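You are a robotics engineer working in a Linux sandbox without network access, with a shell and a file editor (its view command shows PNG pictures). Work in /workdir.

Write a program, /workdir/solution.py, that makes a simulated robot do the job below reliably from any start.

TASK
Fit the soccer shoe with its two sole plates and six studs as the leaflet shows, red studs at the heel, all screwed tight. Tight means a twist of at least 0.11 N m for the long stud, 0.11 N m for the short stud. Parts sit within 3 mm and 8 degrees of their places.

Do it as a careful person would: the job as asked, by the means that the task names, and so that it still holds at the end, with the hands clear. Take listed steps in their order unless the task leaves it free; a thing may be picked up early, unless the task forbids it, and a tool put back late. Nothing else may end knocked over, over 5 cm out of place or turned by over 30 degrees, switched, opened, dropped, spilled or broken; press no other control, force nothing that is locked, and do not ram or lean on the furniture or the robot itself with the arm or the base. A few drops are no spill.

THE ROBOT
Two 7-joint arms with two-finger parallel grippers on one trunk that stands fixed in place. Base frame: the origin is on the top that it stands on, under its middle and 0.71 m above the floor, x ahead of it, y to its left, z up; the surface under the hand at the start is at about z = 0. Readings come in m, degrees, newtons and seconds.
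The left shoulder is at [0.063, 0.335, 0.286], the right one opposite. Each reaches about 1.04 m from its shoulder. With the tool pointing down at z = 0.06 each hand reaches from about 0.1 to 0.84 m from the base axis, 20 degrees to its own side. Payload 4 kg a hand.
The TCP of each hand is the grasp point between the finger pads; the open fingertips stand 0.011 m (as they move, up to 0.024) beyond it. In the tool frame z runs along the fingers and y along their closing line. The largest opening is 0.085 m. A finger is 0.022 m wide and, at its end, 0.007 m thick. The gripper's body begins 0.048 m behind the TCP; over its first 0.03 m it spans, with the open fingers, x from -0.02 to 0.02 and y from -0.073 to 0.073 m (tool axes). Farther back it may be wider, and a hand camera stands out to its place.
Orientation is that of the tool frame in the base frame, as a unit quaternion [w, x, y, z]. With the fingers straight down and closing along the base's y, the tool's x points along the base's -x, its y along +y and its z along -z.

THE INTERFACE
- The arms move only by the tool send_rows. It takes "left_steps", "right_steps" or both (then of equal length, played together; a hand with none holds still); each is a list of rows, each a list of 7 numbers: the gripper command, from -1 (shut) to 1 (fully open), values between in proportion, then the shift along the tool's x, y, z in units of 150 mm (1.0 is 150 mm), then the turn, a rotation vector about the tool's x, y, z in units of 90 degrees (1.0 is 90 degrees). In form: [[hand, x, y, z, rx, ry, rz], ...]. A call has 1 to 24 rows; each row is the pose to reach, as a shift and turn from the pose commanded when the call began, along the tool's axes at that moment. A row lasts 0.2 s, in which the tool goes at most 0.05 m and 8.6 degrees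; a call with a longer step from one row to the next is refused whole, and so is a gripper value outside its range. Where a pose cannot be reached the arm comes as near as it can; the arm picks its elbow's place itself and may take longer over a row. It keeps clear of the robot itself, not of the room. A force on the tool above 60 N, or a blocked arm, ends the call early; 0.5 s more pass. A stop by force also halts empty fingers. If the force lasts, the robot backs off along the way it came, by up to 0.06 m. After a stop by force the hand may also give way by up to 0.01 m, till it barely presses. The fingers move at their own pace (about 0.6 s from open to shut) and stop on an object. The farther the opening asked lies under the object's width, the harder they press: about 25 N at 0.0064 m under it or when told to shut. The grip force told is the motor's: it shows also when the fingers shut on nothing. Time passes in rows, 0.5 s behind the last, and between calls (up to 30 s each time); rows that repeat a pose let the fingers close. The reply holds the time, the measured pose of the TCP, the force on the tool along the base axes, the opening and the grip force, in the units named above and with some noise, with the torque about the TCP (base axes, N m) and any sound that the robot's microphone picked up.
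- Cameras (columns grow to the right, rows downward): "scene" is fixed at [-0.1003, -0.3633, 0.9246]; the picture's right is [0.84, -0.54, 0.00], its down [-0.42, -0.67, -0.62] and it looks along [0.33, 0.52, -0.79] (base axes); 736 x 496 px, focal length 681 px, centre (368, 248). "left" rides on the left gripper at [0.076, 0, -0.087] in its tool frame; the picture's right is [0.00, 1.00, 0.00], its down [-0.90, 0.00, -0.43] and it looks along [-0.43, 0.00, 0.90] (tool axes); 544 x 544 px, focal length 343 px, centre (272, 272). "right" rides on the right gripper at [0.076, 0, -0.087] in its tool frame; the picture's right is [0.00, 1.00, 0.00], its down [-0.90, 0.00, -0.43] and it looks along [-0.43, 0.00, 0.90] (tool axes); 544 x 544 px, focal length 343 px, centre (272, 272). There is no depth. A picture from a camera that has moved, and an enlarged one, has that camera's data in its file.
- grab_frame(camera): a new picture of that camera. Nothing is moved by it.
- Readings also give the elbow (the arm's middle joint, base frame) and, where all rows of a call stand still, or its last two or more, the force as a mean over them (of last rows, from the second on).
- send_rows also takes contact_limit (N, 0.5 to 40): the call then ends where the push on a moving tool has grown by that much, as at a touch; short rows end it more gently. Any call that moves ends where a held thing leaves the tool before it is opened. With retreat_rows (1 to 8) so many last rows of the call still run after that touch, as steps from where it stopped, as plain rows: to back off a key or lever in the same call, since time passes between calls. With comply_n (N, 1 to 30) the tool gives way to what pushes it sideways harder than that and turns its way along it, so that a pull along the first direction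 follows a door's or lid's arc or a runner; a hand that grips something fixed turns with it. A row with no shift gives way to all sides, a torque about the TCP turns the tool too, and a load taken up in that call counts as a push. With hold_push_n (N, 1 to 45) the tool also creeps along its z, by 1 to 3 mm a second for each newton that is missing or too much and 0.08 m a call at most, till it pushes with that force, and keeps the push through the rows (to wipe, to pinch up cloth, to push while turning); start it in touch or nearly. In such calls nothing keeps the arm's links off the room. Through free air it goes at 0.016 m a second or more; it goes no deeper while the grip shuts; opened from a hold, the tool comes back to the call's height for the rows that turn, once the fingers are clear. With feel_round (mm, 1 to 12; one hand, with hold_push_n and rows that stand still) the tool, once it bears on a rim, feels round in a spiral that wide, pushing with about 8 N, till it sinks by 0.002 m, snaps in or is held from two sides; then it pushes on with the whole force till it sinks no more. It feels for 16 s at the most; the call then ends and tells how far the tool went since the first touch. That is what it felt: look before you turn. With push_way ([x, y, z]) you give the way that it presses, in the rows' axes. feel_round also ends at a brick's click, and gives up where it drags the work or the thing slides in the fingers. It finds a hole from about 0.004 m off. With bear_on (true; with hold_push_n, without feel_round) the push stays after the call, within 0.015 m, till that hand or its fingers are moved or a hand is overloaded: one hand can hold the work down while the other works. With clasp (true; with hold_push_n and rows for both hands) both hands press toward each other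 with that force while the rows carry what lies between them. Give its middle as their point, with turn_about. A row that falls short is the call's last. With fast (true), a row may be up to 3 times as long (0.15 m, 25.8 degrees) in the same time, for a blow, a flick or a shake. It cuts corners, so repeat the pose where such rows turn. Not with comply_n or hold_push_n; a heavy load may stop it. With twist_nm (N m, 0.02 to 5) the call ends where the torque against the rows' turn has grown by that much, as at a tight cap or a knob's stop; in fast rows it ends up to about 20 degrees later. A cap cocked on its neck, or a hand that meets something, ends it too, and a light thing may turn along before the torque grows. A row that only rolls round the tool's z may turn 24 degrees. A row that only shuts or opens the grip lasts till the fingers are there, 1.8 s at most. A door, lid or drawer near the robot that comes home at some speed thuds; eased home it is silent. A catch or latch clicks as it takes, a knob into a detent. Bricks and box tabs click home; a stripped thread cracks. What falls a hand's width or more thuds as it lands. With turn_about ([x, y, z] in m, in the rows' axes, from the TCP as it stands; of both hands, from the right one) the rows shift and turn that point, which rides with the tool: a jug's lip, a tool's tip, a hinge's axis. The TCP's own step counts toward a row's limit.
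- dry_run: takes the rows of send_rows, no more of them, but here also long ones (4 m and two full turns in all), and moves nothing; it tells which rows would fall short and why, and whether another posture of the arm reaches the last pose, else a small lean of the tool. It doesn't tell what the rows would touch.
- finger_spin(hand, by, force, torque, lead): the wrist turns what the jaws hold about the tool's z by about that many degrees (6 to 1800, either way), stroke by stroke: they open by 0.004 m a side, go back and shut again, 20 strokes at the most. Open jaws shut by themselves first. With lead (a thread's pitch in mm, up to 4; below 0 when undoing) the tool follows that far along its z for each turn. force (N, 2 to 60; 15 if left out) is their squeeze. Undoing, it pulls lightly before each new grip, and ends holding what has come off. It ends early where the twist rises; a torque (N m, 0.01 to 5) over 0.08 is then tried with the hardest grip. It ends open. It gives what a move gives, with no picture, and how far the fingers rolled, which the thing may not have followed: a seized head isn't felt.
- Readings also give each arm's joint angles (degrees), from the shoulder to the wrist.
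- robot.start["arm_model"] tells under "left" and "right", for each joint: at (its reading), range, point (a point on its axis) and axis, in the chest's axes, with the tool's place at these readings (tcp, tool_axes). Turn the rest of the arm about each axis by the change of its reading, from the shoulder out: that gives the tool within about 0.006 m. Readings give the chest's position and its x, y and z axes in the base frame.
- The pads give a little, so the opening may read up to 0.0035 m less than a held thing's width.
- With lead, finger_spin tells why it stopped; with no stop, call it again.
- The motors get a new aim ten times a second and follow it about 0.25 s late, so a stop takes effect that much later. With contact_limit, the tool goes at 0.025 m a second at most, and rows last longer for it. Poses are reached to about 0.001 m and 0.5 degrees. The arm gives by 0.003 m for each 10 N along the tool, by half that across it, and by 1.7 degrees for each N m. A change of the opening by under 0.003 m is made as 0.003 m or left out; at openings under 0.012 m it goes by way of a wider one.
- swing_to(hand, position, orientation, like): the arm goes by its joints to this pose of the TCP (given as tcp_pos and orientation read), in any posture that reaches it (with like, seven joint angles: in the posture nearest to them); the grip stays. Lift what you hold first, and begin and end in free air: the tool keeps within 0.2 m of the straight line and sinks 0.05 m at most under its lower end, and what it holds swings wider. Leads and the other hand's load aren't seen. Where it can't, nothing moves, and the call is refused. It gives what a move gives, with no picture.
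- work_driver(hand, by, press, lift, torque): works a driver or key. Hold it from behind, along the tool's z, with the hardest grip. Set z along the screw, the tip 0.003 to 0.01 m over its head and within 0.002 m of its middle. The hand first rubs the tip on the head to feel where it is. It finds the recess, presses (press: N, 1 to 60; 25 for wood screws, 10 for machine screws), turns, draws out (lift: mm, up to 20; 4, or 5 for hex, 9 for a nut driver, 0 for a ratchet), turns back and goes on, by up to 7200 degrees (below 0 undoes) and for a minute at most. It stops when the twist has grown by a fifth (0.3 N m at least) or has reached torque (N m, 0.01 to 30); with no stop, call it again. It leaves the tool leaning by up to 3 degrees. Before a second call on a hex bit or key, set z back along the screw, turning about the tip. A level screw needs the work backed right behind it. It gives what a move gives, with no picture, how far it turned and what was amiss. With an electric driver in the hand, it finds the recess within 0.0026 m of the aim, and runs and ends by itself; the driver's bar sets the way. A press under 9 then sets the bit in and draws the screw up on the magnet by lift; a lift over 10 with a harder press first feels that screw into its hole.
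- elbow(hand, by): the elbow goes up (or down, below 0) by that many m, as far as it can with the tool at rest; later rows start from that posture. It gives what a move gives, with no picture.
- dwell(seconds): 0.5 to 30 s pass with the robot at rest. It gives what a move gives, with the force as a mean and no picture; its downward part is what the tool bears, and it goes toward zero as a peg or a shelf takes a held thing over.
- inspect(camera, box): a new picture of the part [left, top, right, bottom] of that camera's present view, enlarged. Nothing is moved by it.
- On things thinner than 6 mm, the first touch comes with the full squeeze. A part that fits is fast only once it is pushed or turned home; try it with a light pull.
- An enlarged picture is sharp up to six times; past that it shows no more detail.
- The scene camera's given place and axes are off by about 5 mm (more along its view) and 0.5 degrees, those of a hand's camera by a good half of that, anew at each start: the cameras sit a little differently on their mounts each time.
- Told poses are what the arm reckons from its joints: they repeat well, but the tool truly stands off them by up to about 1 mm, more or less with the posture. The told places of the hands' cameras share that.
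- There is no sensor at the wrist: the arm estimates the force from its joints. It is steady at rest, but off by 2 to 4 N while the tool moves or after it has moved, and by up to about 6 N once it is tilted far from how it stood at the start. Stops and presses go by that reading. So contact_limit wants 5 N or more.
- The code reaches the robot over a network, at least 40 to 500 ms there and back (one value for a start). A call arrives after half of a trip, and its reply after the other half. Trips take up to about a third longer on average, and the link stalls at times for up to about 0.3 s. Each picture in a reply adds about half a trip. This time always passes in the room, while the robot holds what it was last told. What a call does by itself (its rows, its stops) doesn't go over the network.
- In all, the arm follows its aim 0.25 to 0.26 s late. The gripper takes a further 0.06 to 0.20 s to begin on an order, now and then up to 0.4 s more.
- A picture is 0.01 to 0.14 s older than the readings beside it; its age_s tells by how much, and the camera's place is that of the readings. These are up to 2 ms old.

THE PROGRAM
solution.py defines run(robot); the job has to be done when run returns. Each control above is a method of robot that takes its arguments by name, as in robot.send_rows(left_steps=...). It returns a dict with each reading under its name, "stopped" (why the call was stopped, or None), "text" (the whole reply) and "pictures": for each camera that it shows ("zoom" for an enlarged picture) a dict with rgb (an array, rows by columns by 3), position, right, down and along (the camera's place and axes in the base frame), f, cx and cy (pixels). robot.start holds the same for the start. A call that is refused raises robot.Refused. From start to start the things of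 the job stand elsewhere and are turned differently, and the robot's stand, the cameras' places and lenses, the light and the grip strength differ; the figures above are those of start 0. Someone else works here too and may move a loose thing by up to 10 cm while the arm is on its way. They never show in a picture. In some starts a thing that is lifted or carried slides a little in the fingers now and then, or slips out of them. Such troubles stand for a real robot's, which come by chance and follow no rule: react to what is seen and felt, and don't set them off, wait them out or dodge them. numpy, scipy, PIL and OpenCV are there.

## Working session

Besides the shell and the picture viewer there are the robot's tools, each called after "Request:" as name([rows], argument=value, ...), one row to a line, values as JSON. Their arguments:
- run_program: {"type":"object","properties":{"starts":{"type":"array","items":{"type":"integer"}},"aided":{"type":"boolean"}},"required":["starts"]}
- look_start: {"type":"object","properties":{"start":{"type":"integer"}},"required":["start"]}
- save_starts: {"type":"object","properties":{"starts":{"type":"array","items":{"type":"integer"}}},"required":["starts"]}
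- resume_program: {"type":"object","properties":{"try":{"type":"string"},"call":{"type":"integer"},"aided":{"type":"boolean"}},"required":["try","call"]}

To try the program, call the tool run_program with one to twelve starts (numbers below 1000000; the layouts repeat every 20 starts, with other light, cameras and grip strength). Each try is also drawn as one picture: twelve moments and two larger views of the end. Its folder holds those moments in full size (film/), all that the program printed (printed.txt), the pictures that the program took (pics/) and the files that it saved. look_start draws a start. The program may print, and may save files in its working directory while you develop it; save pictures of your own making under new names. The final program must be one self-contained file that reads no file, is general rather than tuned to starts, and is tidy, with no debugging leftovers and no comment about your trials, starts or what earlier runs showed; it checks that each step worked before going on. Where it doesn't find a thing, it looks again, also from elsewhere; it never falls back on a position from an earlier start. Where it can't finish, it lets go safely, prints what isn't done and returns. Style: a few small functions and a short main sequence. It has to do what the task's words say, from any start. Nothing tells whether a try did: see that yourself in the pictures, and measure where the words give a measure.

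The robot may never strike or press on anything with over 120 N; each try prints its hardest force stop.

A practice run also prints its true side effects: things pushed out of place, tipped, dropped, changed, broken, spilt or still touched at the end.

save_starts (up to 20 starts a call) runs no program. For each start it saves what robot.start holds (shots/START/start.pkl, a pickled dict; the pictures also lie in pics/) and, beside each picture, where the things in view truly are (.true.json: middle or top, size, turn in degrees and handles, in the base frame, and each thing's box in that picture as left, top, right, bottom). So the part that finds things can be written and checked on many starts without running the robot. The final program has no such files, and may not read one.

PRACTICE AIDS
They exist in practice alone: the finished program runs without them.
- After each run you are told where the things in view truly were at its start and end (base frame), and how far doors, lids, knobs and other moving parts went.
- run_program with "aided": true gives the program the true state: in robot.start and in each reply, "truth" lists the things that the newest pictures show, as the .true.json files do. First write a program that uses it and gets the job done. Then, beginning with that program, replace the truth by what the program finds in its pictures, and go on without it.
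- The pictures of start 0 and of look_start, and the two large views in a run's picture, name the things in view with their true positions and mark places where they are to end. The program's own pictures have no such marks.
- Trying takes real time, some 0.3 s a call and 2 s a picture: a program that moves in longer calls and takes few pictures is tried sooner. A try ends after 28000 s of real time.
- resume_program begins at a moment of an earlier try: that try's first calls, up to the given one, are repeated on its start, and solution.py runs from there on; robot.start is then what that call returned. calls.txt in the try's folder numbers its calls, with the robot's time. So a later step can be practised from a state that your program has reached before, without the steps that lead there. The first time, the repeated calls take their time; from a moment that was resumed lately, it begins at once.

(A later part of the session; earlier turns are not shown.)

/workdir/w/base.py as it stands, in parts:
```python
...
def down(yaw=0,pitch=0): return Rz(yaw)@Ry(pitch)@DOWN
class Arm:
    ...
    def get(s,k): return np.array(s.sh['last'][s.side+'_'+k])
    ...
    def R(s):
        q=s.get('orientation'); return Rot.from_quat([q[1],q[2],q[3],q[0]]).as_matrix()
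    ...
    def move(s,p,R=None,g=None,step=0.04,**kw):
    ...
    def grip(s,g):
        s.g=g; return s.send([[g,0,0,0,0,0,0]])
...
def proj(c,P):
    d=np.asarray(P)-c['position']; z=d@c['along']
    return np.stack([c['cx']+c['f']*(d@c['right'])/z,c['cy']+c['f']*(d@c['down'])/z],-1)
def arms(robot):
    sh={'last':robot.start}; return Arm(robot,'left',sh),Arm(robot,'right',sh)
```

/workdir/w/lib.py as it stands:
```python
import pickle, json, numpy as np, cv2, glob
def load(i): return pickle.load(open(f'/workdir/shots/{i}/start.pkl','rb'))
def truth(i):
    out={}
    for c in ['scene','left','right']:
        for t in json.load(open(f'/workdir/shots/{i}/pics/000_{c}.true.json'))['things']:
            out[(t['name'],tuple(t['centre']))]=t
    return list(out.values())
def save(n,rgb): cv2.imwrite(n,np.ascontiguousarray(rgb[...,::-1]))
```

View /workdir/w/a.png

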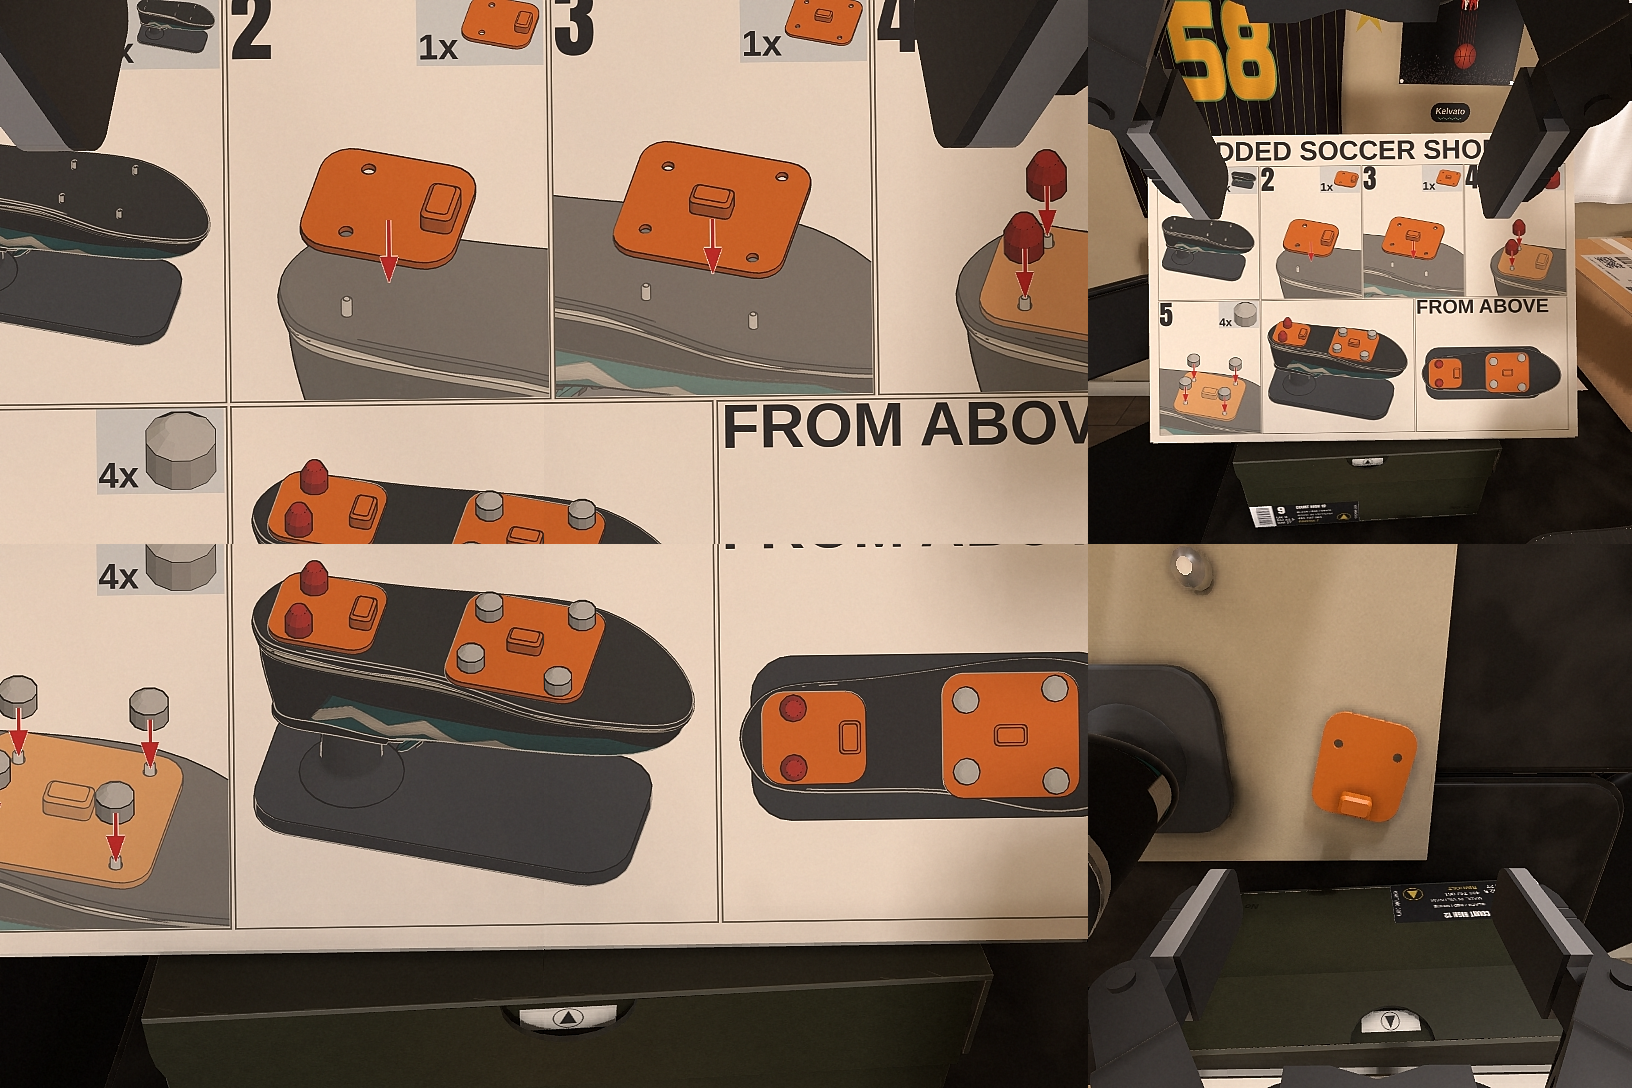

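View /workdir/w/b.png

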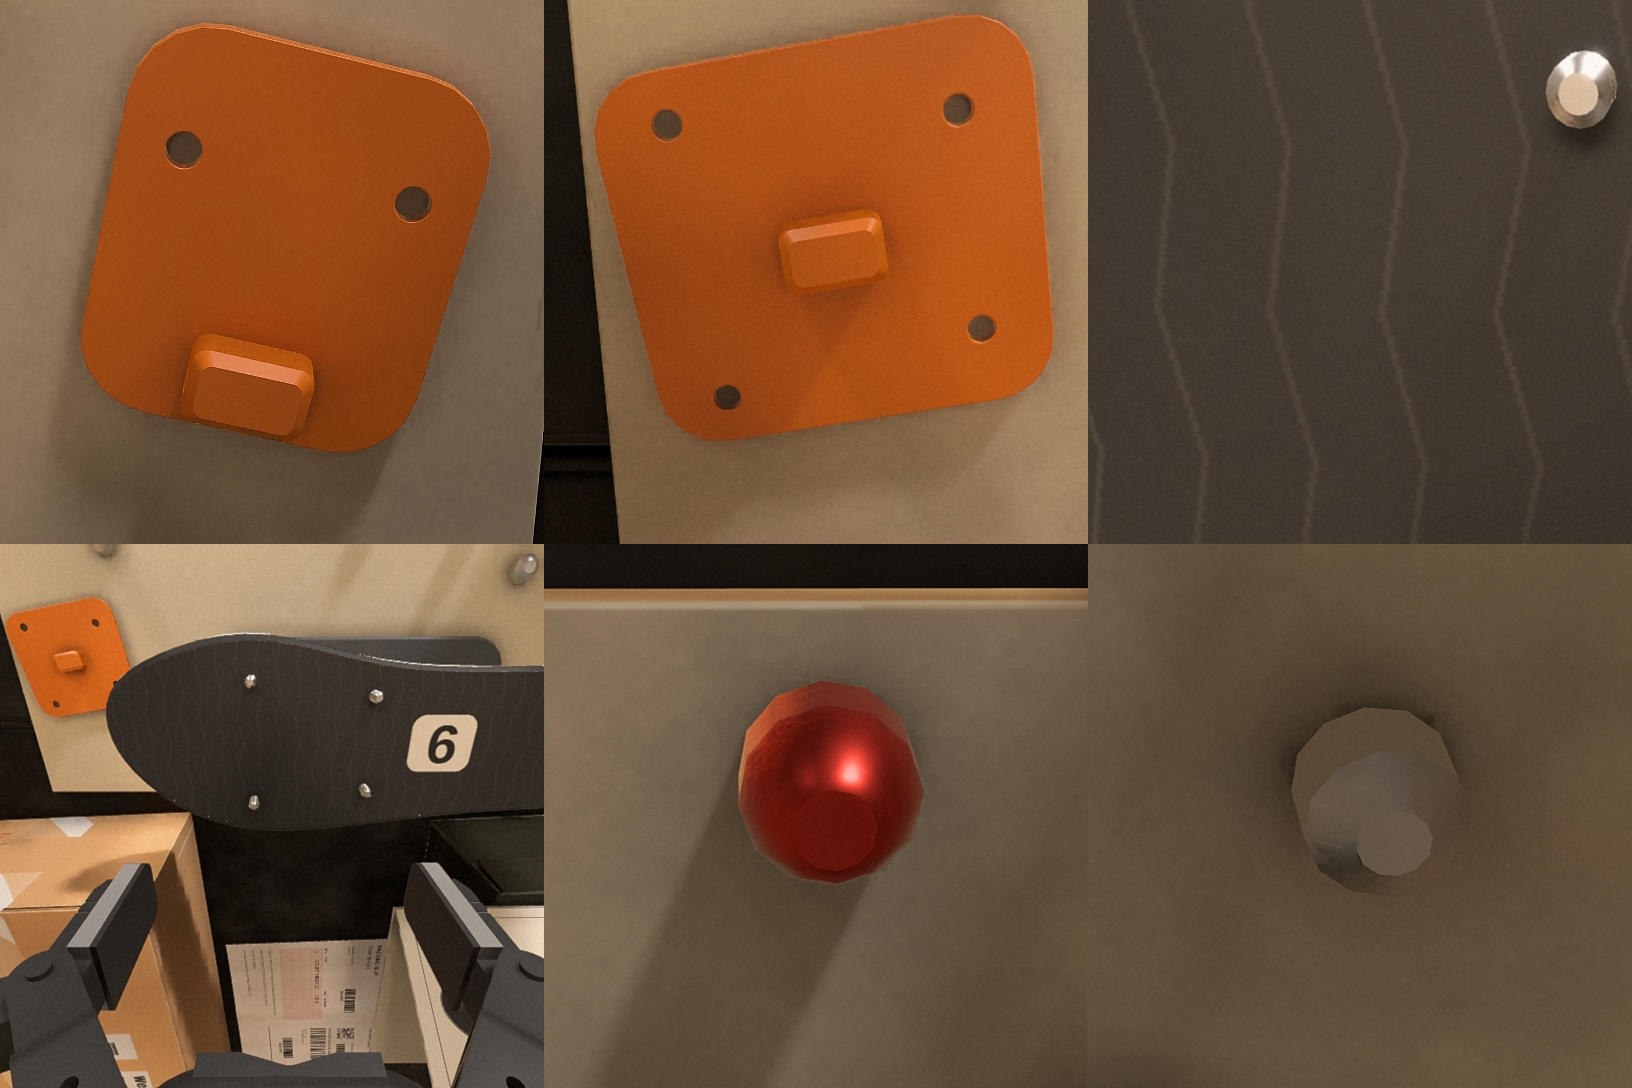

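```bash
cd /workdir/w; python -c "
from lib import *
from base import *
np.set_printoptions(precision=4,suppress=True,linewidth=200)
for i in range(20):
    s=load(i)
    for side in ['left','right']:
        q=s[side+'_orientation'];R=Rot.from_quat([q[1],q[2],q[3],q[0]]).as_matrix();c=s['pictures'][side]
        print(i,side,R.T@(c['position']-s[side+'_tcp_pos']),R.T@c['along'],R.T@c['right'],s[side+'_joint angles'],s['arm_model'][side]['point'][0],end=' ')
        print()
    print('    ',s['pictures']['scene']['f'],s['pictures']['scene']['rgb'].shape)
" | head -30; python -c "
from lib import *
ims=[cv2.resize(load(i)['pictures']['scene']['rgb'],None,fx=.55,fy=.55,interpolation=cv2.INTER_AREA) for i in range(12,20)]
save('a.png',np.vstack([np.hstack(ims[:4]),np.hstack(ims[4:])]))
"
```

```text
0 left [ 0.0763 -0.0007 -0.0871] [-0.43    0.0016  0.9028] [ 0.0007  1.     -0.0015] [29.2, -2.7, 1.9, 89.9, 0.0, 92.6, 152.7] [0.06, 0.33, -0.1283] 
0 right [ 0.0763  0.     -0.0869] [-0.4303  0.0002  0.9027] [-0.0004  1.     -0.0004] [35.8, 16.4, -8.5, 85.4, 2.4, 78.3, 135.5] [0.06, -0.33, -0.1283] 
     681.4 (496, 736, 3)
1 left [ 0.0765 -0.0007 -0.0875] [-0.4297 -0.0001  0.903 ] [0.0005 1.     0.0004] [31.3, 18.9, 67.4, 88.8, -17.5, 84.0, -143.2] [0.06, 0.33, -0.1283] 
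1 right [ 0.0763 -0.0002 -0.0868] [-0.4315 -0.0005  0.9021] [-0.0006  1.      0.0002] [19.7, 23.4, -20.0, 76.6, 7.9, 81.3, 140.6] [0.06, -0.33, -0.1283] 
     633.2 (496, 736, 3)
2 left [ 0.0764 -0.0008 -0.0872] [-0.4307  0.0007  0.9025] [0.0017 1.     0.0001] [22.7, 10.3, -18.0, 84.0, 3.2, 86.2, 139.4] [0.06, 0.33, -0.1283] 
2 right [ 0.0764  0.     -0.087 ] [-0.4304  0.0001  0.9026] [ 0.      1.     -0.0001] [89.7, -12.2, 51.7, 95.8, 9.5, 91.7, 141.6] [0.06, -0.33, -0.1283] 
     556.9 (496, 736, 3)
3 left [ 0.0764 -0.0007 -0.087 ] [-0.4305 -0.0003  0.9026] [-0.0011  1.     -0.0003] [24.9, 23.6, -14.8, 55.5, 6.0, 101.5, 142.7] [0.06, 0.33, -0.1283] 
3 right [ 0.0765 -0.0001 -0.0866] [-0.4315  0.0011  0.9021] [ 0.0003  1.     -0.0011] [116.7, -30.0, 72.2, 100.6, 28.5, 89.5, 132.6] [0.06, -0.33, -0.1283] 
     681.4 (496, 736, 3)
4 left [ 0.0763 -0.0006 -0.0871] [-0.4305 -0.      0.9026] [0.0006 1.     0.0003] [17.8, 14.0, 33.7, 78.6, -7.6, 89.6, -164.9] [0.06, 0.33, -0.1283] 
4 right [ 0.0761  0.0002 -0.0866] [-0.4298  0.0006  0.9029] [-0.0002  1.     -0.0007] [35.1, 15.5, -9.0, 82.0, 2.4, 82.8, 135.9] [0.06, -0.33, -0.1283] 
     542.8 (496, 736, 3)
5 left [ 0.0769 -0.0006 -0.0867] [-0.4298  0.0001  0.9029] [0.0003 1.     0.0001] [21.7, 11.9, -20.5, 87.8, 4.2, 81.1, 137.6] [0.06, 0.33, -0.1283] 
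5 right [ 0.0762  0.0001 -0.0868] [-0.4291  0.0004  0.9032] [0.0011 1.     0.0001] [31.3, 3.6, -0.7, 77.5, 0.1, 98.9, 148.0] [0.06, -0.33, -0.1283] 
     653.5 (496, 736, 3)
6 left [ 0.0762 -0.0009 -0.0869] [-0.4293  0.0021  0.9031] [ 0.0024  1.     -0.0012] [33.1, 28.1, -9.3, 57.1, 4.4, 95.2, 139.0] [0.06, 0.33, -0.1283] 
6 right [ 0.0762 -0.0001 -0.0865] [-0.4292  0.0012  0.9032] [ 0.0014  1.     -0.0006] [48.9, 20.3, 92.1, 93.2, -20.4, 87.7, -135.8] [0.06, -0.33, -0.1283] 
     681.4 (496, 736, 3)
7 left [ 0.0765 -0.0004 -0.087 ] [-0.4303 -0.0004  0.9027] [0.0012 1.     0.001 ] [85.8, -17.3, 44.1, 92.7, 12.0, 99.6, 139.0] [0.06, 0.33, -0.1283] 
7 right [ 0.0764  0.     -0.0865] [-0.4303  0.0003  0.9027] [ 0.0001  1.     -0.0002] [26.1, 23.7, -13.3, 57.5, 5.4, 99.3, 142.5] [0.06, -0.33, -0.1283] 
     679.6 (496, 736, 3)
8 left [ 0.0763 -0.0004 -0.0871] [-0.4297  0.0005  0.903 ] [-0.0004  1.     -0.0006] [24.5, 8.4, -13.9, 76.0, 2.0, 95.8, 142.0] [0.06, 0.33, -0.1283] 
8 right [ 0.0762  0.0001 -0.0867] [-0.4306  0.0007  0.9026] [ 0.0012  1.     -0.0001] [-9.7, 13.9, -41.4, 81.0, 9.3, 88.4, 148.9] [0.06, -0.33, -0.1283] 
     660.8 (496, 736, 3)
9 left [ 0.0766 -0.0006 -0.0873] [-0.4313  0.0004  0.9022] [ 0.001  1.    -0.   ] [5.7, 12.2, -20.8, 86.0, 4.3, 82.5, 153.4] [0.06, 0.33, -0.1283] 
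9 right [ 0.0764  0.     -0.0869] [-0.4311 -0.0003  0.9024] [0.0002 1.     0.0005] [21.3, 10.7, -19.9, 85.4, 3.6, 84.5, 138.7] [0.06, -0.33, -0.1283] 
     609.2 (496, 736, 3)
```

View /workdir/w/a.png

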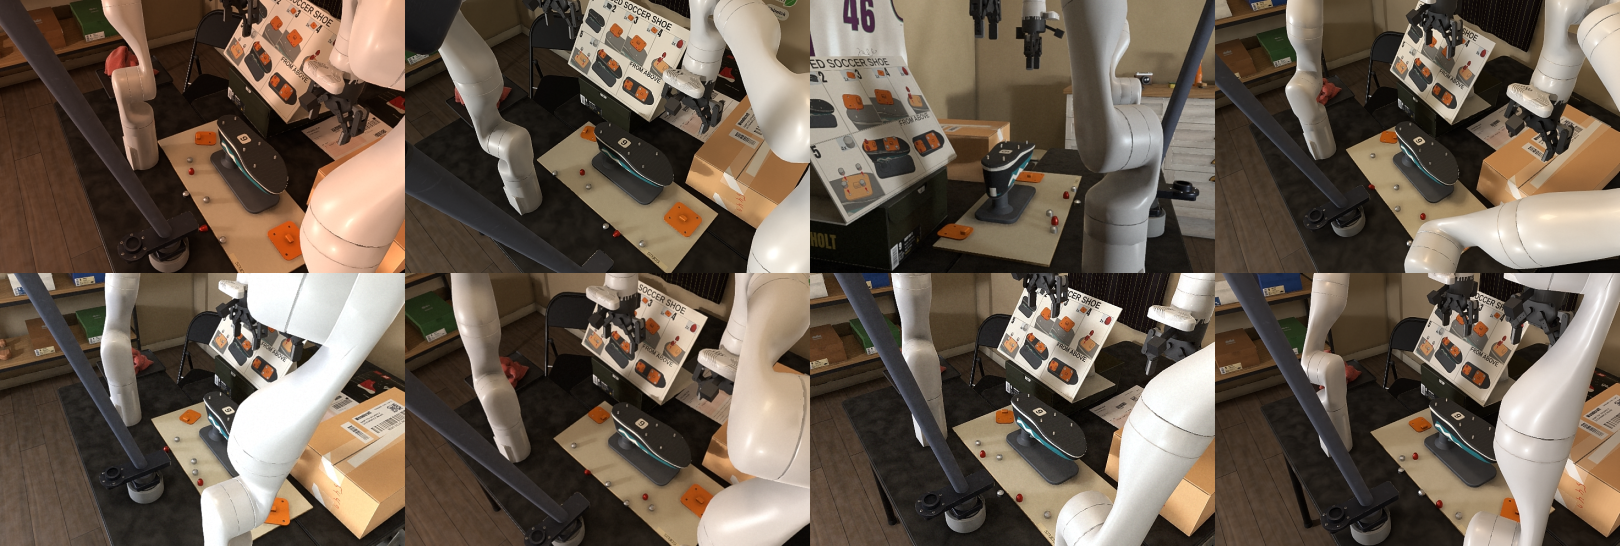

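```bash
cd /workdir; cat w/base.py > solution.py; cat >> solution.py <<'E'
LOG=[]
def shot(A,tag,P=None,half=None):
    if P is None:
        r=A.r.grab_frame(camera=A.side); c=r['pictures'][A.side]; A.c=c
    else:
        u=proj(A.c,P); r=A.r.inspect(camera=A.side,box=[int(u[0]-half),int(u[1]-half),int(u[0]-half)+2*half,int(u[1]-half)+2*half]); c=r['pictures']['zoom']
    LOG.append(dict(tag=tag,side=A.side,cam=c,read={k:v for k,v in r.items() if k not in('pictures',)}))
def run(robot):
    L,R=arms(robot)
    # start 19: shoe (0.342,0.05)
    R.move([0.33,-0.25,0.40],down(-60))
    L.move([0.30,0.10,0.36],down(0))
    L.move([0.34,0.05,0.30],down(0))
    for yaw in (0,60,120,180,240):
        L.move([0.34,0.05,0.30],down(yaw)); shot(L,'posts%d'%yaw)
        shot(L,'postsz%d'%yaw,[0.342,0.01,0.16],80)
        shot(L,'postsh%d'%yaw,[0.342,0.16,0.16],46)
    L.move([0.34,0.05,0.30],down(120));L.move([0.34,0.05,0.30],down(0))
    L.move([0.342,0.019,0.19],down(0)); shot(L,'near'); shot(L,'nearz',[0.342-0.031,-0.011,0.16],46);shot(L,'nearz2',[0.342+0.031,-0.011,0.16],46)
    L.move([0.34,0.05,0.30],down(0))
    L.move([0.17,0.0,0.30],down(90)); L.move([0.17,0.0,0.30],down(180)); shot(L,'mast180')
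    L.move([0.17,0.0,0.30],down(90)); shot(L,'mast90')
    L.move([0.165,0.08,0.30],down(90));L.move([0.165,0.08,0.07],down(90)); shot(L,'low')
    shot(L,'lying',[0.165,0.015,0.008],46); shot(L,'long',[0.232,0.14,0.016],46); shot(L,'short',[0.167,0.12,0.007],46)
    L.move([0.17,-0.1,0.09],down(90)); shot(L,'low2'); shot(L,'long2',[0.181,-0.047,0.016],46); shot(L,'short2',[0.2,-0.104,0.013],46)
    L.move([0.17,0.0,0.09],down(90)); shot(L,'low3'); shot(L,'lying3',[0.165,0.015,0.008],46); shot(L,'long3',[0.181,-0.047,0.016],46); shot(L,'short3',[0.2,-0.104,0.013],46)
    L.move([0.17,0.0,0.33],down(90));L.move([0.33,0.15,0.33],down(90))
    R.move([0.33,-0.15,0.40],down(-150));R.move([0.33,-0.15,0.40],down(-240));R.move([0.33,-0.15,0.40],down(-270))
    R.move([0.33,-0.15,0.40],down(-270,-55))
    L.grip(-0.3)
    shot(R,'hand90'); shot(R,'hand90z',[0.33,0.15,0.42],170)
    L.move([0.33,0.15,0.33],down(0))
    shot(R,'hand0'); shot(R,'hand0z',[0.33,0.15,0.42],170)
    pickle.dump(LOG,open('log.pkl','wb'))
E
```

```text
(no output)
```

Request:
run_program(starts=[19])

```text
start 19: the program crashed; ended at 48 s after 50 calls; force stops 0; side effects: none; picture: runs/004_start19/film.png
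truly, at the start (base frame, m): heel plate middle [0.337, 0.265, 0.013], turned -90.0 degrees; clamped soccer shoe middle [0.342, 0.05, 0.086], turned -90.0 degrees; forefoot plate middle [0.336, -0.187, 0.013], turned 124.0 degrees; long stud middle [0.232, 0.14, 0.016], turned -90.0 degrees; long stud middle [0.181, -0.047, 0.016], turned -69.0 degrees; short stud middle [0.195, 0.157, 0.013], turned 147.0 degrees; short stud middle [0.167, 0.12, 0.007], turned -177.0 degrees; short stud middle [0.165, 0.015, 0.008], turned -85.0 degrees; short stud middle [0.2, -0.104, 0.013], turned 79.0 degrees; stud leaflet middle [0.564, 0.302, 0.264], turned -93.0 degrees; shoe box lid middle [0.63, 0.287, 0.125], turned to -0.0 degrees (shut 0.0, open 165.0); front short carton flap middle [0.525, -0.221, 0.145], turned to -0.0 degrees (shut 0.0, open 160.0); shoe box middle [0.63, 0.302, 0.064], turned -91.0 degrees; cream work board middle [0.302, 0.05, 0.003], turned -90.0 degrees; left long carton flap middle [0.678, -0.147, 0.15], turned to 0.0 degrees (shut 0.0, open 160.0); packing tape middle [0.681, -0.213, 0.147], its own corners [[0.457, -0.188, 0.106], [0.461, -0.26, 0.106], [0.905, -0.239, 0.106], [0.901, -0.167, 0.106]], 90% lying open
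truly, at the end (base frame, m): heel plate middle [0.337, 0.265, 0.013], turned -90.0 degrees; clamped soccer shoe middle [0.342, 0.05, 0.086], turned -90.0 degrees; forefoot plate middle [0.336, -0.187, 0.013], turned 124.0 degrees; long stud middle [0.232, 0.14, 0.016], turned -90.0 degrees; long stud middle [0.181, -0.047, 0.016], turned -69.0 degrees; short stud middle [0.195, 0.157, 0.013], turned 147.0 degrees; short stud middle [0.167, 0.12, 0.007], turned -177.0 degrees; short stud middle [0.165, 0.015, 0.008], turned -85.0 degrees; short stud middle [0.2, -0.104, 0.013], turned 79.0 degrees; cream work board middle [0.302, 0.05, 0.003], turned -90.0 degrees; front short carton flap middle [0.525, -0.221, 0.145], turned to -0.0 degrees (shut 0.0, open 160.0); packing tape middle [0.681, -0.213, 0.147], its own corners [[0.457, -0.188, 0.106], [0.461, -0.26, 0.106], [0.905, -0.239, 0.106], [0.901, -0.167, 0.106]], 90% lying open; right long carton flap middle [0.684, -0.28, 0.15], turned to 0.0 degrees (shut 0.0, open 160.0); left long carton flap middle [0.678, -0.147, 0.15], turned to 0.0 degrees (shut 0.0, open 160.0)
truly, parts that move: shoe box lid turns from 0 (shut) to 165 (open) degrees: -0 at the start, -0 to -0 on the way, -0 at the end; front short carton flap turns from 0 (shut) to 160 (open) degrees: -0 at the start, -0 to -0 on the way, -0 at the end; left long carton flap turns from 0 (shut) to 160 (open) degrees: 0 at the start, 0 to 0 on the way, 0 at the end; right long carton flap turns from 0 (shut) to 160 (open) degrees: 0 at the start, 0 to 0 on the way, 0 at the end
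Traceback (most recent call last):
  File "solution.py", line 66, in run
    L.move([0.17,0.0,0.09],down(90)); shot(L,'low3'); shot(L,'lying3',[0.165,0.015,0.008],46); shot(L,'long3',[0.181,-0.047,0.016],46); shot(L,'short3',[0.2,-0.104,0.013],46)
                                                                                                                                        ~~~~^^^^^^^^^^^^^^^^^^^^^^^^^^^^^^^^^^
  File "solution.py", line 46, in shot
    u=proj(A.c,P); r=A.r.inspect(camera=A.side,box=[int(u[0]-half),int(u[1]-half),int(u[0]-half)+2*half,int(u[1]-half)+2*half]); c=r['pictures']['zoom']
                     ~~~~~~~~~~~^^^^^^^^^^^^^^^^^^^^^^^^^^^^^^^^^^^^^^^^^^^^^^^^^^^^^^^^^^^^^^^^^^^^^^^^^^^^^^^^^^^^^^^^^^^^^^^
Refused: -16 is not a number from 0 to 544
```

```bash
cd /workdir; ls runs runs/*19
```

```text
runs:
002_start11
003_start0
004_start19

runs/004_start19:
calls.txt
film
film.png
pics
printed.txt
solution.py
```

```bash
cd /workdir; sed -i 's/u=proj(A.c,P); r=/u=np.clip(proj(A.c,P),half,544-half); r=/' solution.py
```

```text
(no output)
```

Request:
run_program(starts=[19], aided=true)

```text
start 19: the program ran to its end; ended at 68 s after 62 calls; force stops 0; side effects: none; picture: runs/005_start19/film.png
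truly, at the start (base frame, m): heel plate middle [0.337, 0.265, 0.013], turned -90.0 degrees; clamped soccer shoe middle [0.342, 0.05, 0.086], turned -90.0 degrees; forefoot plate middle [0.336, -0.187, 0.013], turned 124.0 degrees; long stud middle [0.232, 0.14, 0.016], turned -90.0 degrees; long stud middle [0.181, -0.047, 0.016], turned -69.0 degrees; short stud middle [0.195, 0.157, 0.013], turned 147.0 degrees; short stud middle [0.167, 0.12, 0.007], turned -177.0 degrees; short stud middle [0.165, 0.015, 0.008], turned -85.0 degrees; short stud middle [0.2, -0.104, 0.013], turned 79.0 degrees; stud leaflet middle [0.564, 0.302, 0.264], turned -93.0 degrees; shoe box lid middle [0.63, 0.287, 0.125], turned to -0.0 degrees (shut 0.0, open 165.0); front short carton flap middle [0.525, -0.221, 0.145], turned to -0.0 degrees (shut 0.0, open 160.0); shoe box middle [0.63, 0.302, 0.064], turned -91.0 degrees; cream work board middle [0.302, 0.05, 0.003], turned -90.0 degrees; left long carton flap middle [0.678, -0.147, 0.15], turned to 0.0 degrees (shut 0.0, open 160.0); packing tape middle [0.681, -0.213, 0.147], its own corners [[0.457, -0.188, 0.106], [0.461, -0.26, 0.106], [0.905, -0.239, 0.106], [0.901, -0.167, 0.106]], 90% lying open
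truly, at the end (base frame, m): heel plate middle [0.337, 0.265, 0.013], turned -90.0 degrees; clamped soccer shoe middle [0.342, 0.05, 0.086], turned -90.0 degrees; long stud middle [0.232, 0.14, 0.016], turned -90.0 degrees; long stud middle [0.181, -0.047, 0.016], turned -69.0 degrees; short stud middle [0.195, 0.157, 0.013], turned 147.0 degrees; short stud middle [0.167, 0.12, 0.007], turned -177.0 degrees; short stud middle [0.165, 0.015, 0.008], turned -85.0 degrees; short stud middle [0.2, -0.104, 0.013], turned 79.0 degrees; stud leaflet middle [0.564, 0.302, 0.264], turned -93.0 degrees; front short carton flap middle [0.525, -0.221, 0.145], turned to -0.0 degrees (shut 0.0, open 160.0); cream work board middle [0.302, 0.05, 0.003], turned -90.0 degrees; shoe box lid middle [0.63, 0.287, 0.125], turned to -0.0 degrees (shut 0.0, open 165.0); left long carton flap middle [0.678, -0.147, 0.15], turned to 0.0 degrees (shut 0.0, open 160.0); packing tape middle [0.681, -0.213, 0.147], its own corners [[0.457, -0.188, 0.106], [0.461, -0.26, 0.106], [0.905, -0.239, 0.106], [0.901, -0.167, 0.106]], 90% lying open; shoe box middle [0.63, 0.302, 0.064], turned -91.0 degrees
truly, parts that move: shoe box lid turns from 0 (shut) to 165 (open) degrees: -0 at the start, -0 to -0 on the way, -0 at the end; front short carton flap turns from 0 (shut) to 160 (open) degrees: -0 at the start, -0 to -0 on the way, -0 at the end; left long carton flap turns from 0 (shut) to 160 (open) degrees: 0 at the start, 0 to 0 on the way, 0 at the end; right long carton flap turns from 0 (shut) to 160 (open) degrees: 0 at the start, 0 to 0 on the way, 0 at the end
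```

```bash
cd /workdir/w; cat >> lib.py <<'E'
def sheet(ims,names=None,cols=3,size=544,out='a.png'):
    T=[]
    for k,im in enumerate(ims):
        im=cv2.resize(np.ascontiguousarray(im),(size,size),interpolation=cv2.INTER_AREA)
        if names: cv2.putText(im,str(names[k]),(3,14),0,0.45,(0,255,255),1)
        T.append(im)
    while len(T)%cols: T.append(np.zeros_like(T[0]))
    save('/workdir/w/'+out,np.vstack([np.hstack(T[i:i+cols]) for i in range(0,len(T),cols)]))
E
python -c "
from lib import *
L=pickle.load(open('../runs/005_start19/log.pkl','rb'))
for l in L: print(l['tag'],l['read'].get(l['side']+'_tcp_pos'),l['read'].get(l['side']+'_orientation'),l['read'].get(l['side']+'_joint angles'))
D={l['tag']:l for l in L}
n=['posts0','postsz120','near','nearz2','mast180','mast90','hand90z','hand0z']
sheet([D[k]['cam']['rgb'] for k in n],n,4,420)
n=['lying','long','short','long2','short2','lying3','long3','short3']
sheet([D[k]['cam']['rgb'] for k in n],n,4,360,'b.png')
"
```

```text
posts0 None None None
postsz0 None None None
postsh0 None None None
posts60 None None None
postsz60 None None None
postsh60 None None None
posts120 None None None
postsz120 None None None
postsh120 None None None
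posts180 None None None
postsz180 None None None
postsh180 None None None
posts240 None None None
postsz240 None None None
postsh240 None None None
near None None None
nearz None None None
nearz2 None None None
mast180 None None None
mast90 None None None
low None None None
lying None None None
long None None None
short None None None
low2 None None None
long2 None None None
short2 None None None
low3 None None None
lying3 None None None
long3 None None None
short3 None None None
hand90 None None None
hand90z None None None
hand0 None None None
hand0z None None None
```

View /workdir/w/a.png

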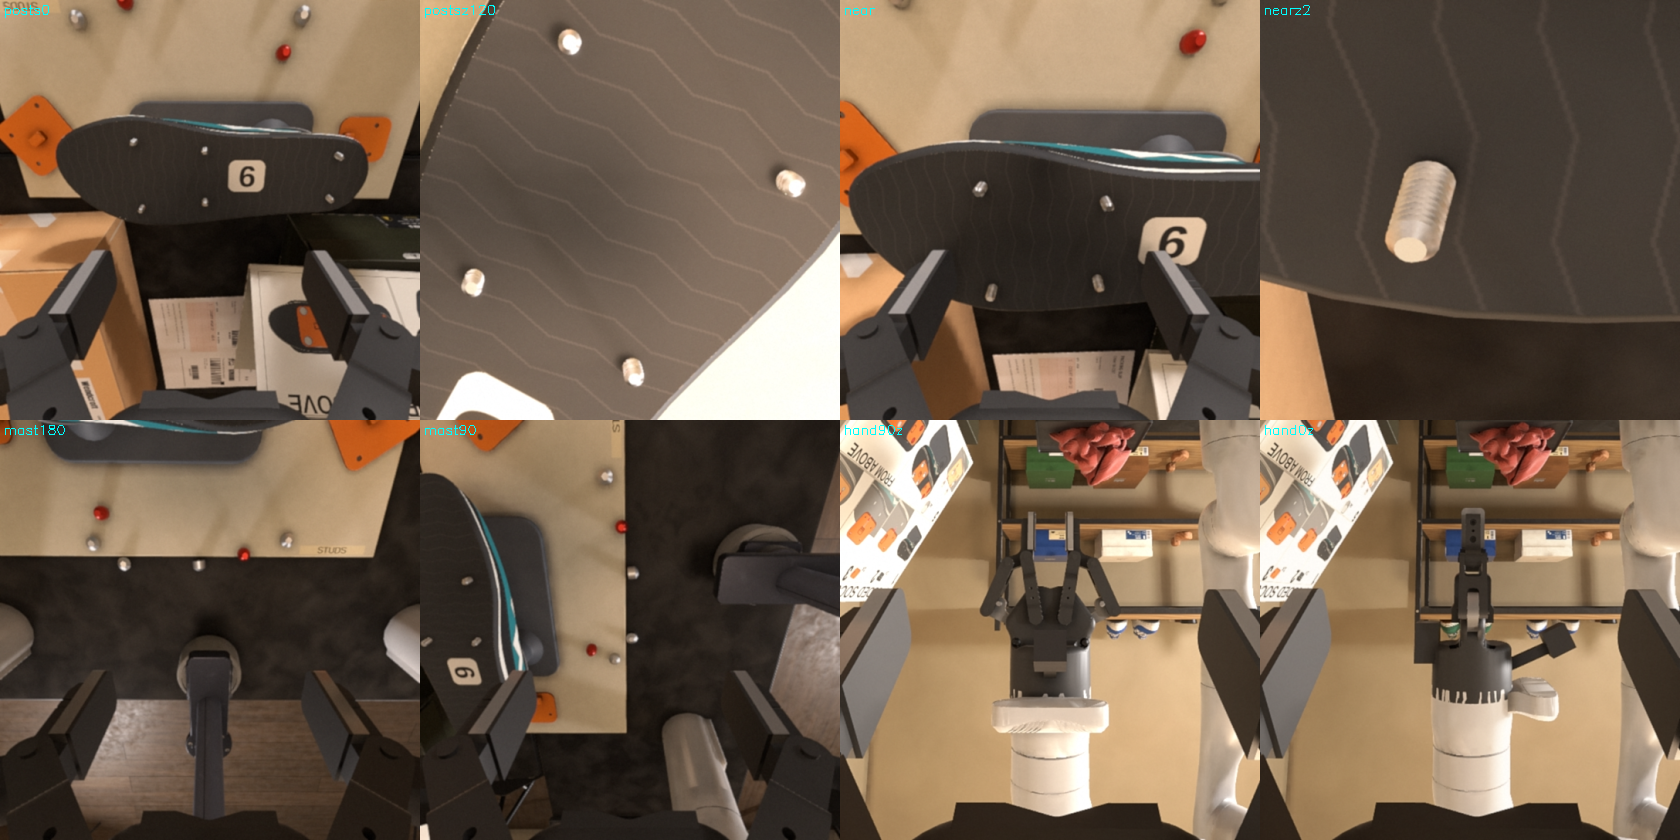

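View /workdir/w/b.png

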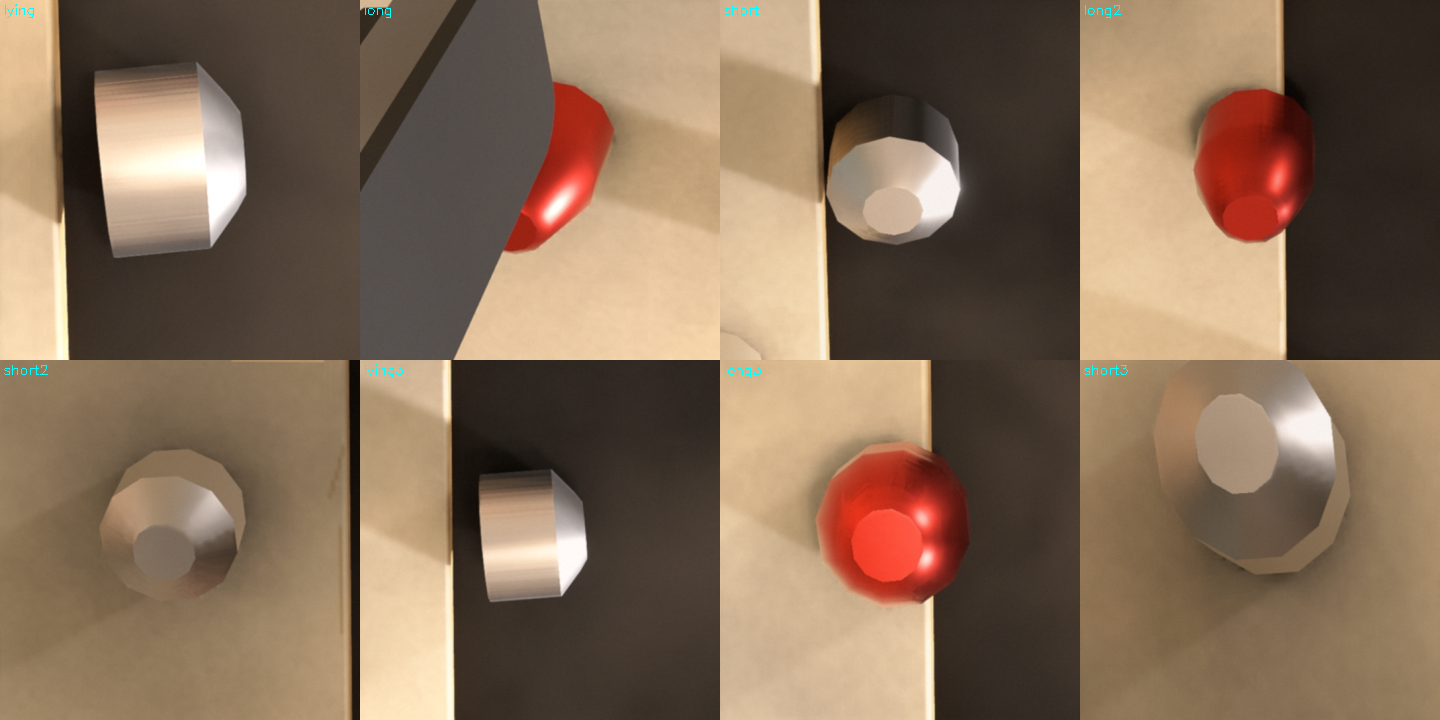

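```bash
cd /workdir/w; cat >> lib.py <<'E'
def proj(c,P):
    d=np.asarray(P)-c['position']; z=d@c['along']
    return np.stack([c['cx']+c['f']*(d@c['right'])/z,c['cy']+c['f']*(d@c['down'])/z],-1)
def ortho(c,o,ex,ey,w,h,res,grid=None):
    X,Y=np.meshgrid(np.arange(int(w/res))*res,np.arange(int(h/res))*res)
    P=np.array(o)+X[...,None]*np.array(ex)+Y[...,None]*np.array(ey)
    u=proj(c,P).astype(np.float32)-0.5
    im=cv2.remap(c['rgb'],u[...,0],u[...,1],cv2.INTER_LINEAR)
    if grid:
        g=im.copy()
        n=int(round(grid/res)); g[::n]=(0,255,0); g[:,::n]=(0,255,0); im=cv2.addWeighted(im,.6,g,.4,0)
    return im
E
python -c "
from lib import *
L=pickle.load(open('../runs/005_start19/log.pkl','rb'))
D={l['tag']:l['cam'] for l in L}
a=ortho(D['hand90z'],[0.23,0.15,0.54],[1,0,0],[0,0,-1],0.2,0.24,0.0004,0.02)
b=ortho(D['hand0z'],[0.21,0.15,0.54],[1,0,0],[0,0,-1],0.2,0.24,0.0004,0.02)
c=ortho(D['mast90'],[-0.1,0,0.0+0.24],[1,0,0],[0,0,-1],0.2,0.24,0.0004,0.02)
save('a.png',np.hstack([a,b]))
s=load(5)['pictures']['scene'];s6=load(6)['pictures']['scene']
a=ortho(s6,[-0.14,0,0.28],[1,0,0],[0,0,-1],0.28,0.3,0.0006,0.02)
b=ortho(D['mast180'],[-0.14,0.14,0.08],[1,0,0],[0,-1,0],0.28,0.3,0.0006,0.02)
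c=ortho(load(10)['pictures']['scene'],[0.34,0.25,0.22],[0,0,0],[0,0,-1],0.28,0.3,0.0006,0.02)
c=ortho(s,[0.342,0.18,0.22],[0,-1,0],[0,0,-1],0.36,0.3,0.0006,0.02)
save('b.png',np.hstack([a,b,c]))
"
```

```text
(no output)
```

View /workdir/w/a.png

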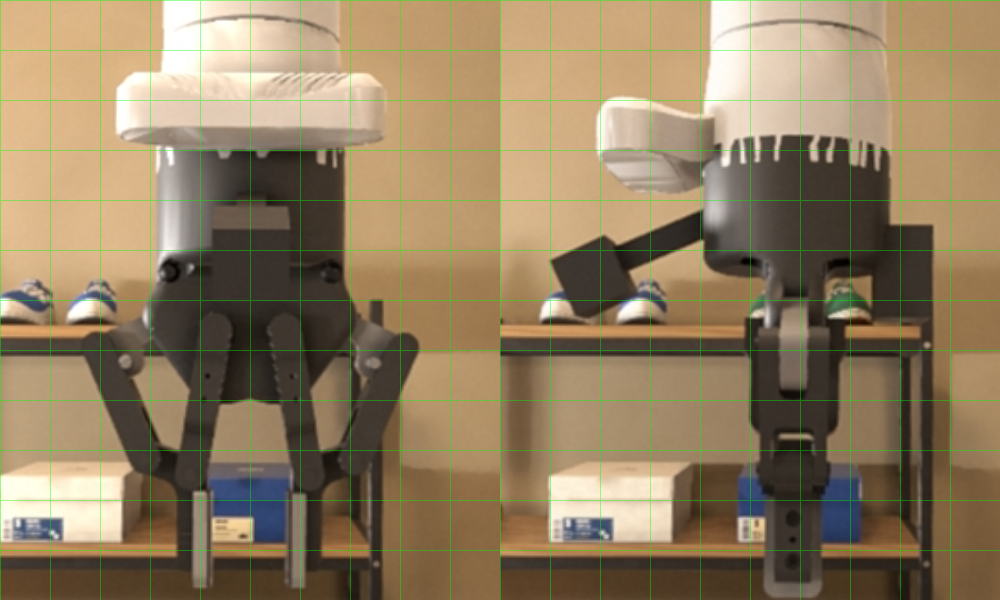

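View /workdir/w/b.png

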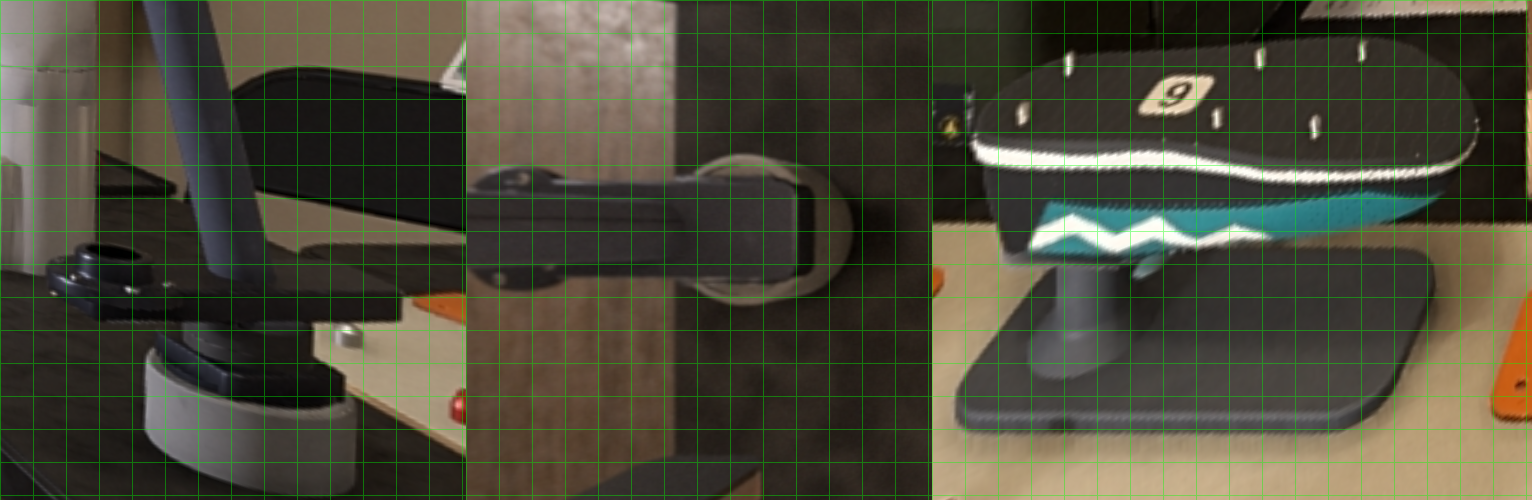

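```bash
cd /workdir/w; cat > meas.py <<'E'
from lib import *
from scipy.optimize import least_squares
from scipy.spatial.transform import Rotation as Rot
np.set_printoptions(precision=4,suppress=True,linewidth=200)
L=pickle.load(open('../runs/003_start0/log.pkl','rb')) if 0 else None
def cam(p):
    c=json.load(open(p+'.json')); c={k:np.array(v) for k,v in c.items()}; c['rgb']=cv2.imread(p+'.png')[...,::-1].copy(); return c
def onplane(c,u,z):
    u=np.asarray(u,float); d=c['along']+((u[...,0]-c['cx'])/c['f'])[...,None]*c['right']+((u[...,1]-c['cy'])/c['f'])[...,None]*c['down']
    return c['position']+d*((z-c['position'][2])/d[...,2])[...,None]
for n,size in(('011',(0.070,0.062)),('017',(0.092,0.084))):
    c=cam('../runs/003_start0/pics/%s_zoom'%n); im=c['rgb'].astype(np.float32)+5
    o=np.log(im[...,0]/im[...,1])
    S=4; o=cv2.resize(cv2.GaussianBlur(o,(0,0),0.7),None,fx=S,fy=S,interpolation=cv2.INTER_CUBIC)
    m=(o>0.45).astype(np.uint8)
    cs,h=cv2.findContours(m,cv2.RETR_CCOMP,cv2.CHAIN_APPROX_NONE)
    cs=sorted([k for k in cs if len(k)>200],key=len,reverse=True)
    P=[onplane(c,(k[:,0]+.5)/S,0.009)[:,:2] for k in cs]
    (cx,cy),(w,hh),a=cv2.minAreaRect((P[0]*1000).astype(np.float32)); print(cx,cy,w,hh,a)
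    a=np.radians(a);Rm=np.array([[np.cos(a),-np.sin(a)],[np.sin(a),np.cos(a)]])
    for p in P[1:]:
        e=cv2.fitEllipse((p*1000).astype(np.float32)); print((np.array(e[0])-[cx,cy])@Rm,e[1])
    for z in(0.009,0.020):
        im=ortho(c,[cx/1000-0.05*(Rm[0,0]+Rm[0,1]),cy/1000-0.05*(Rm[1,0]+Rm[1,1]),z],[*Rm[:,0],0],[*Rm[:,1],0],0.1,0.1,0.00025,0.005); save(f'o{n}{z}.png',im)
save('a.png',np.hstack([cv2.imread(f'o{n}{z}.png')[...,::-1] for n in('011','017') for z in (0.009,0.02)]))
L=pickle.load(open('../runs/005_start19/log.pkl','rb'))
D={l['tag']:l['cam'] for l in L}
a=ortho(D['lying3'],[0.165-0.0125,0.015-0.0125,0.0087],[1,0,0],[0,1,0],0.025,0.025,0.00005,0.001)
b=ortho(D['nearz2'],[0.373,-0.011-0.0125,0.175],[0,1,0],[0,0,-1],0.025,0.025,0.00005,0.001)
c=ortho(D['long2'],[0.181-0.0125,-0.047,0.033],[1,0,0],[0,0,-1],0.025,0.025,0.00005,0.001)
save('b.png',np.hstack([a,b,c]))
E
python meas.py
```

```text
350.5399169921875 331.30987548828125 63.859310150146484 72.75503540039062 76.50318145751953
[-20.3816  14.3583] (5.533895969390869, 5.8617448806762695)
[20.5469 14.4021] (5.315342426300049, 5.932826042175293)
300.3006591796875 -122.76182556152344 85.8486557006836 93.81034851074219 9.561993598937988
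[-24.4987  30.3947] (5.544162750244141, 5.7677321434021)
[-31.6236 -30.4475] (5.571121692657471, 5.821568965911865)
[24.1032 30.4226] (5.0828728675842285, 5.575730323791504)
[ 31.2639 -30.4429] (4.960687160491943, 5.668234348297119)
```

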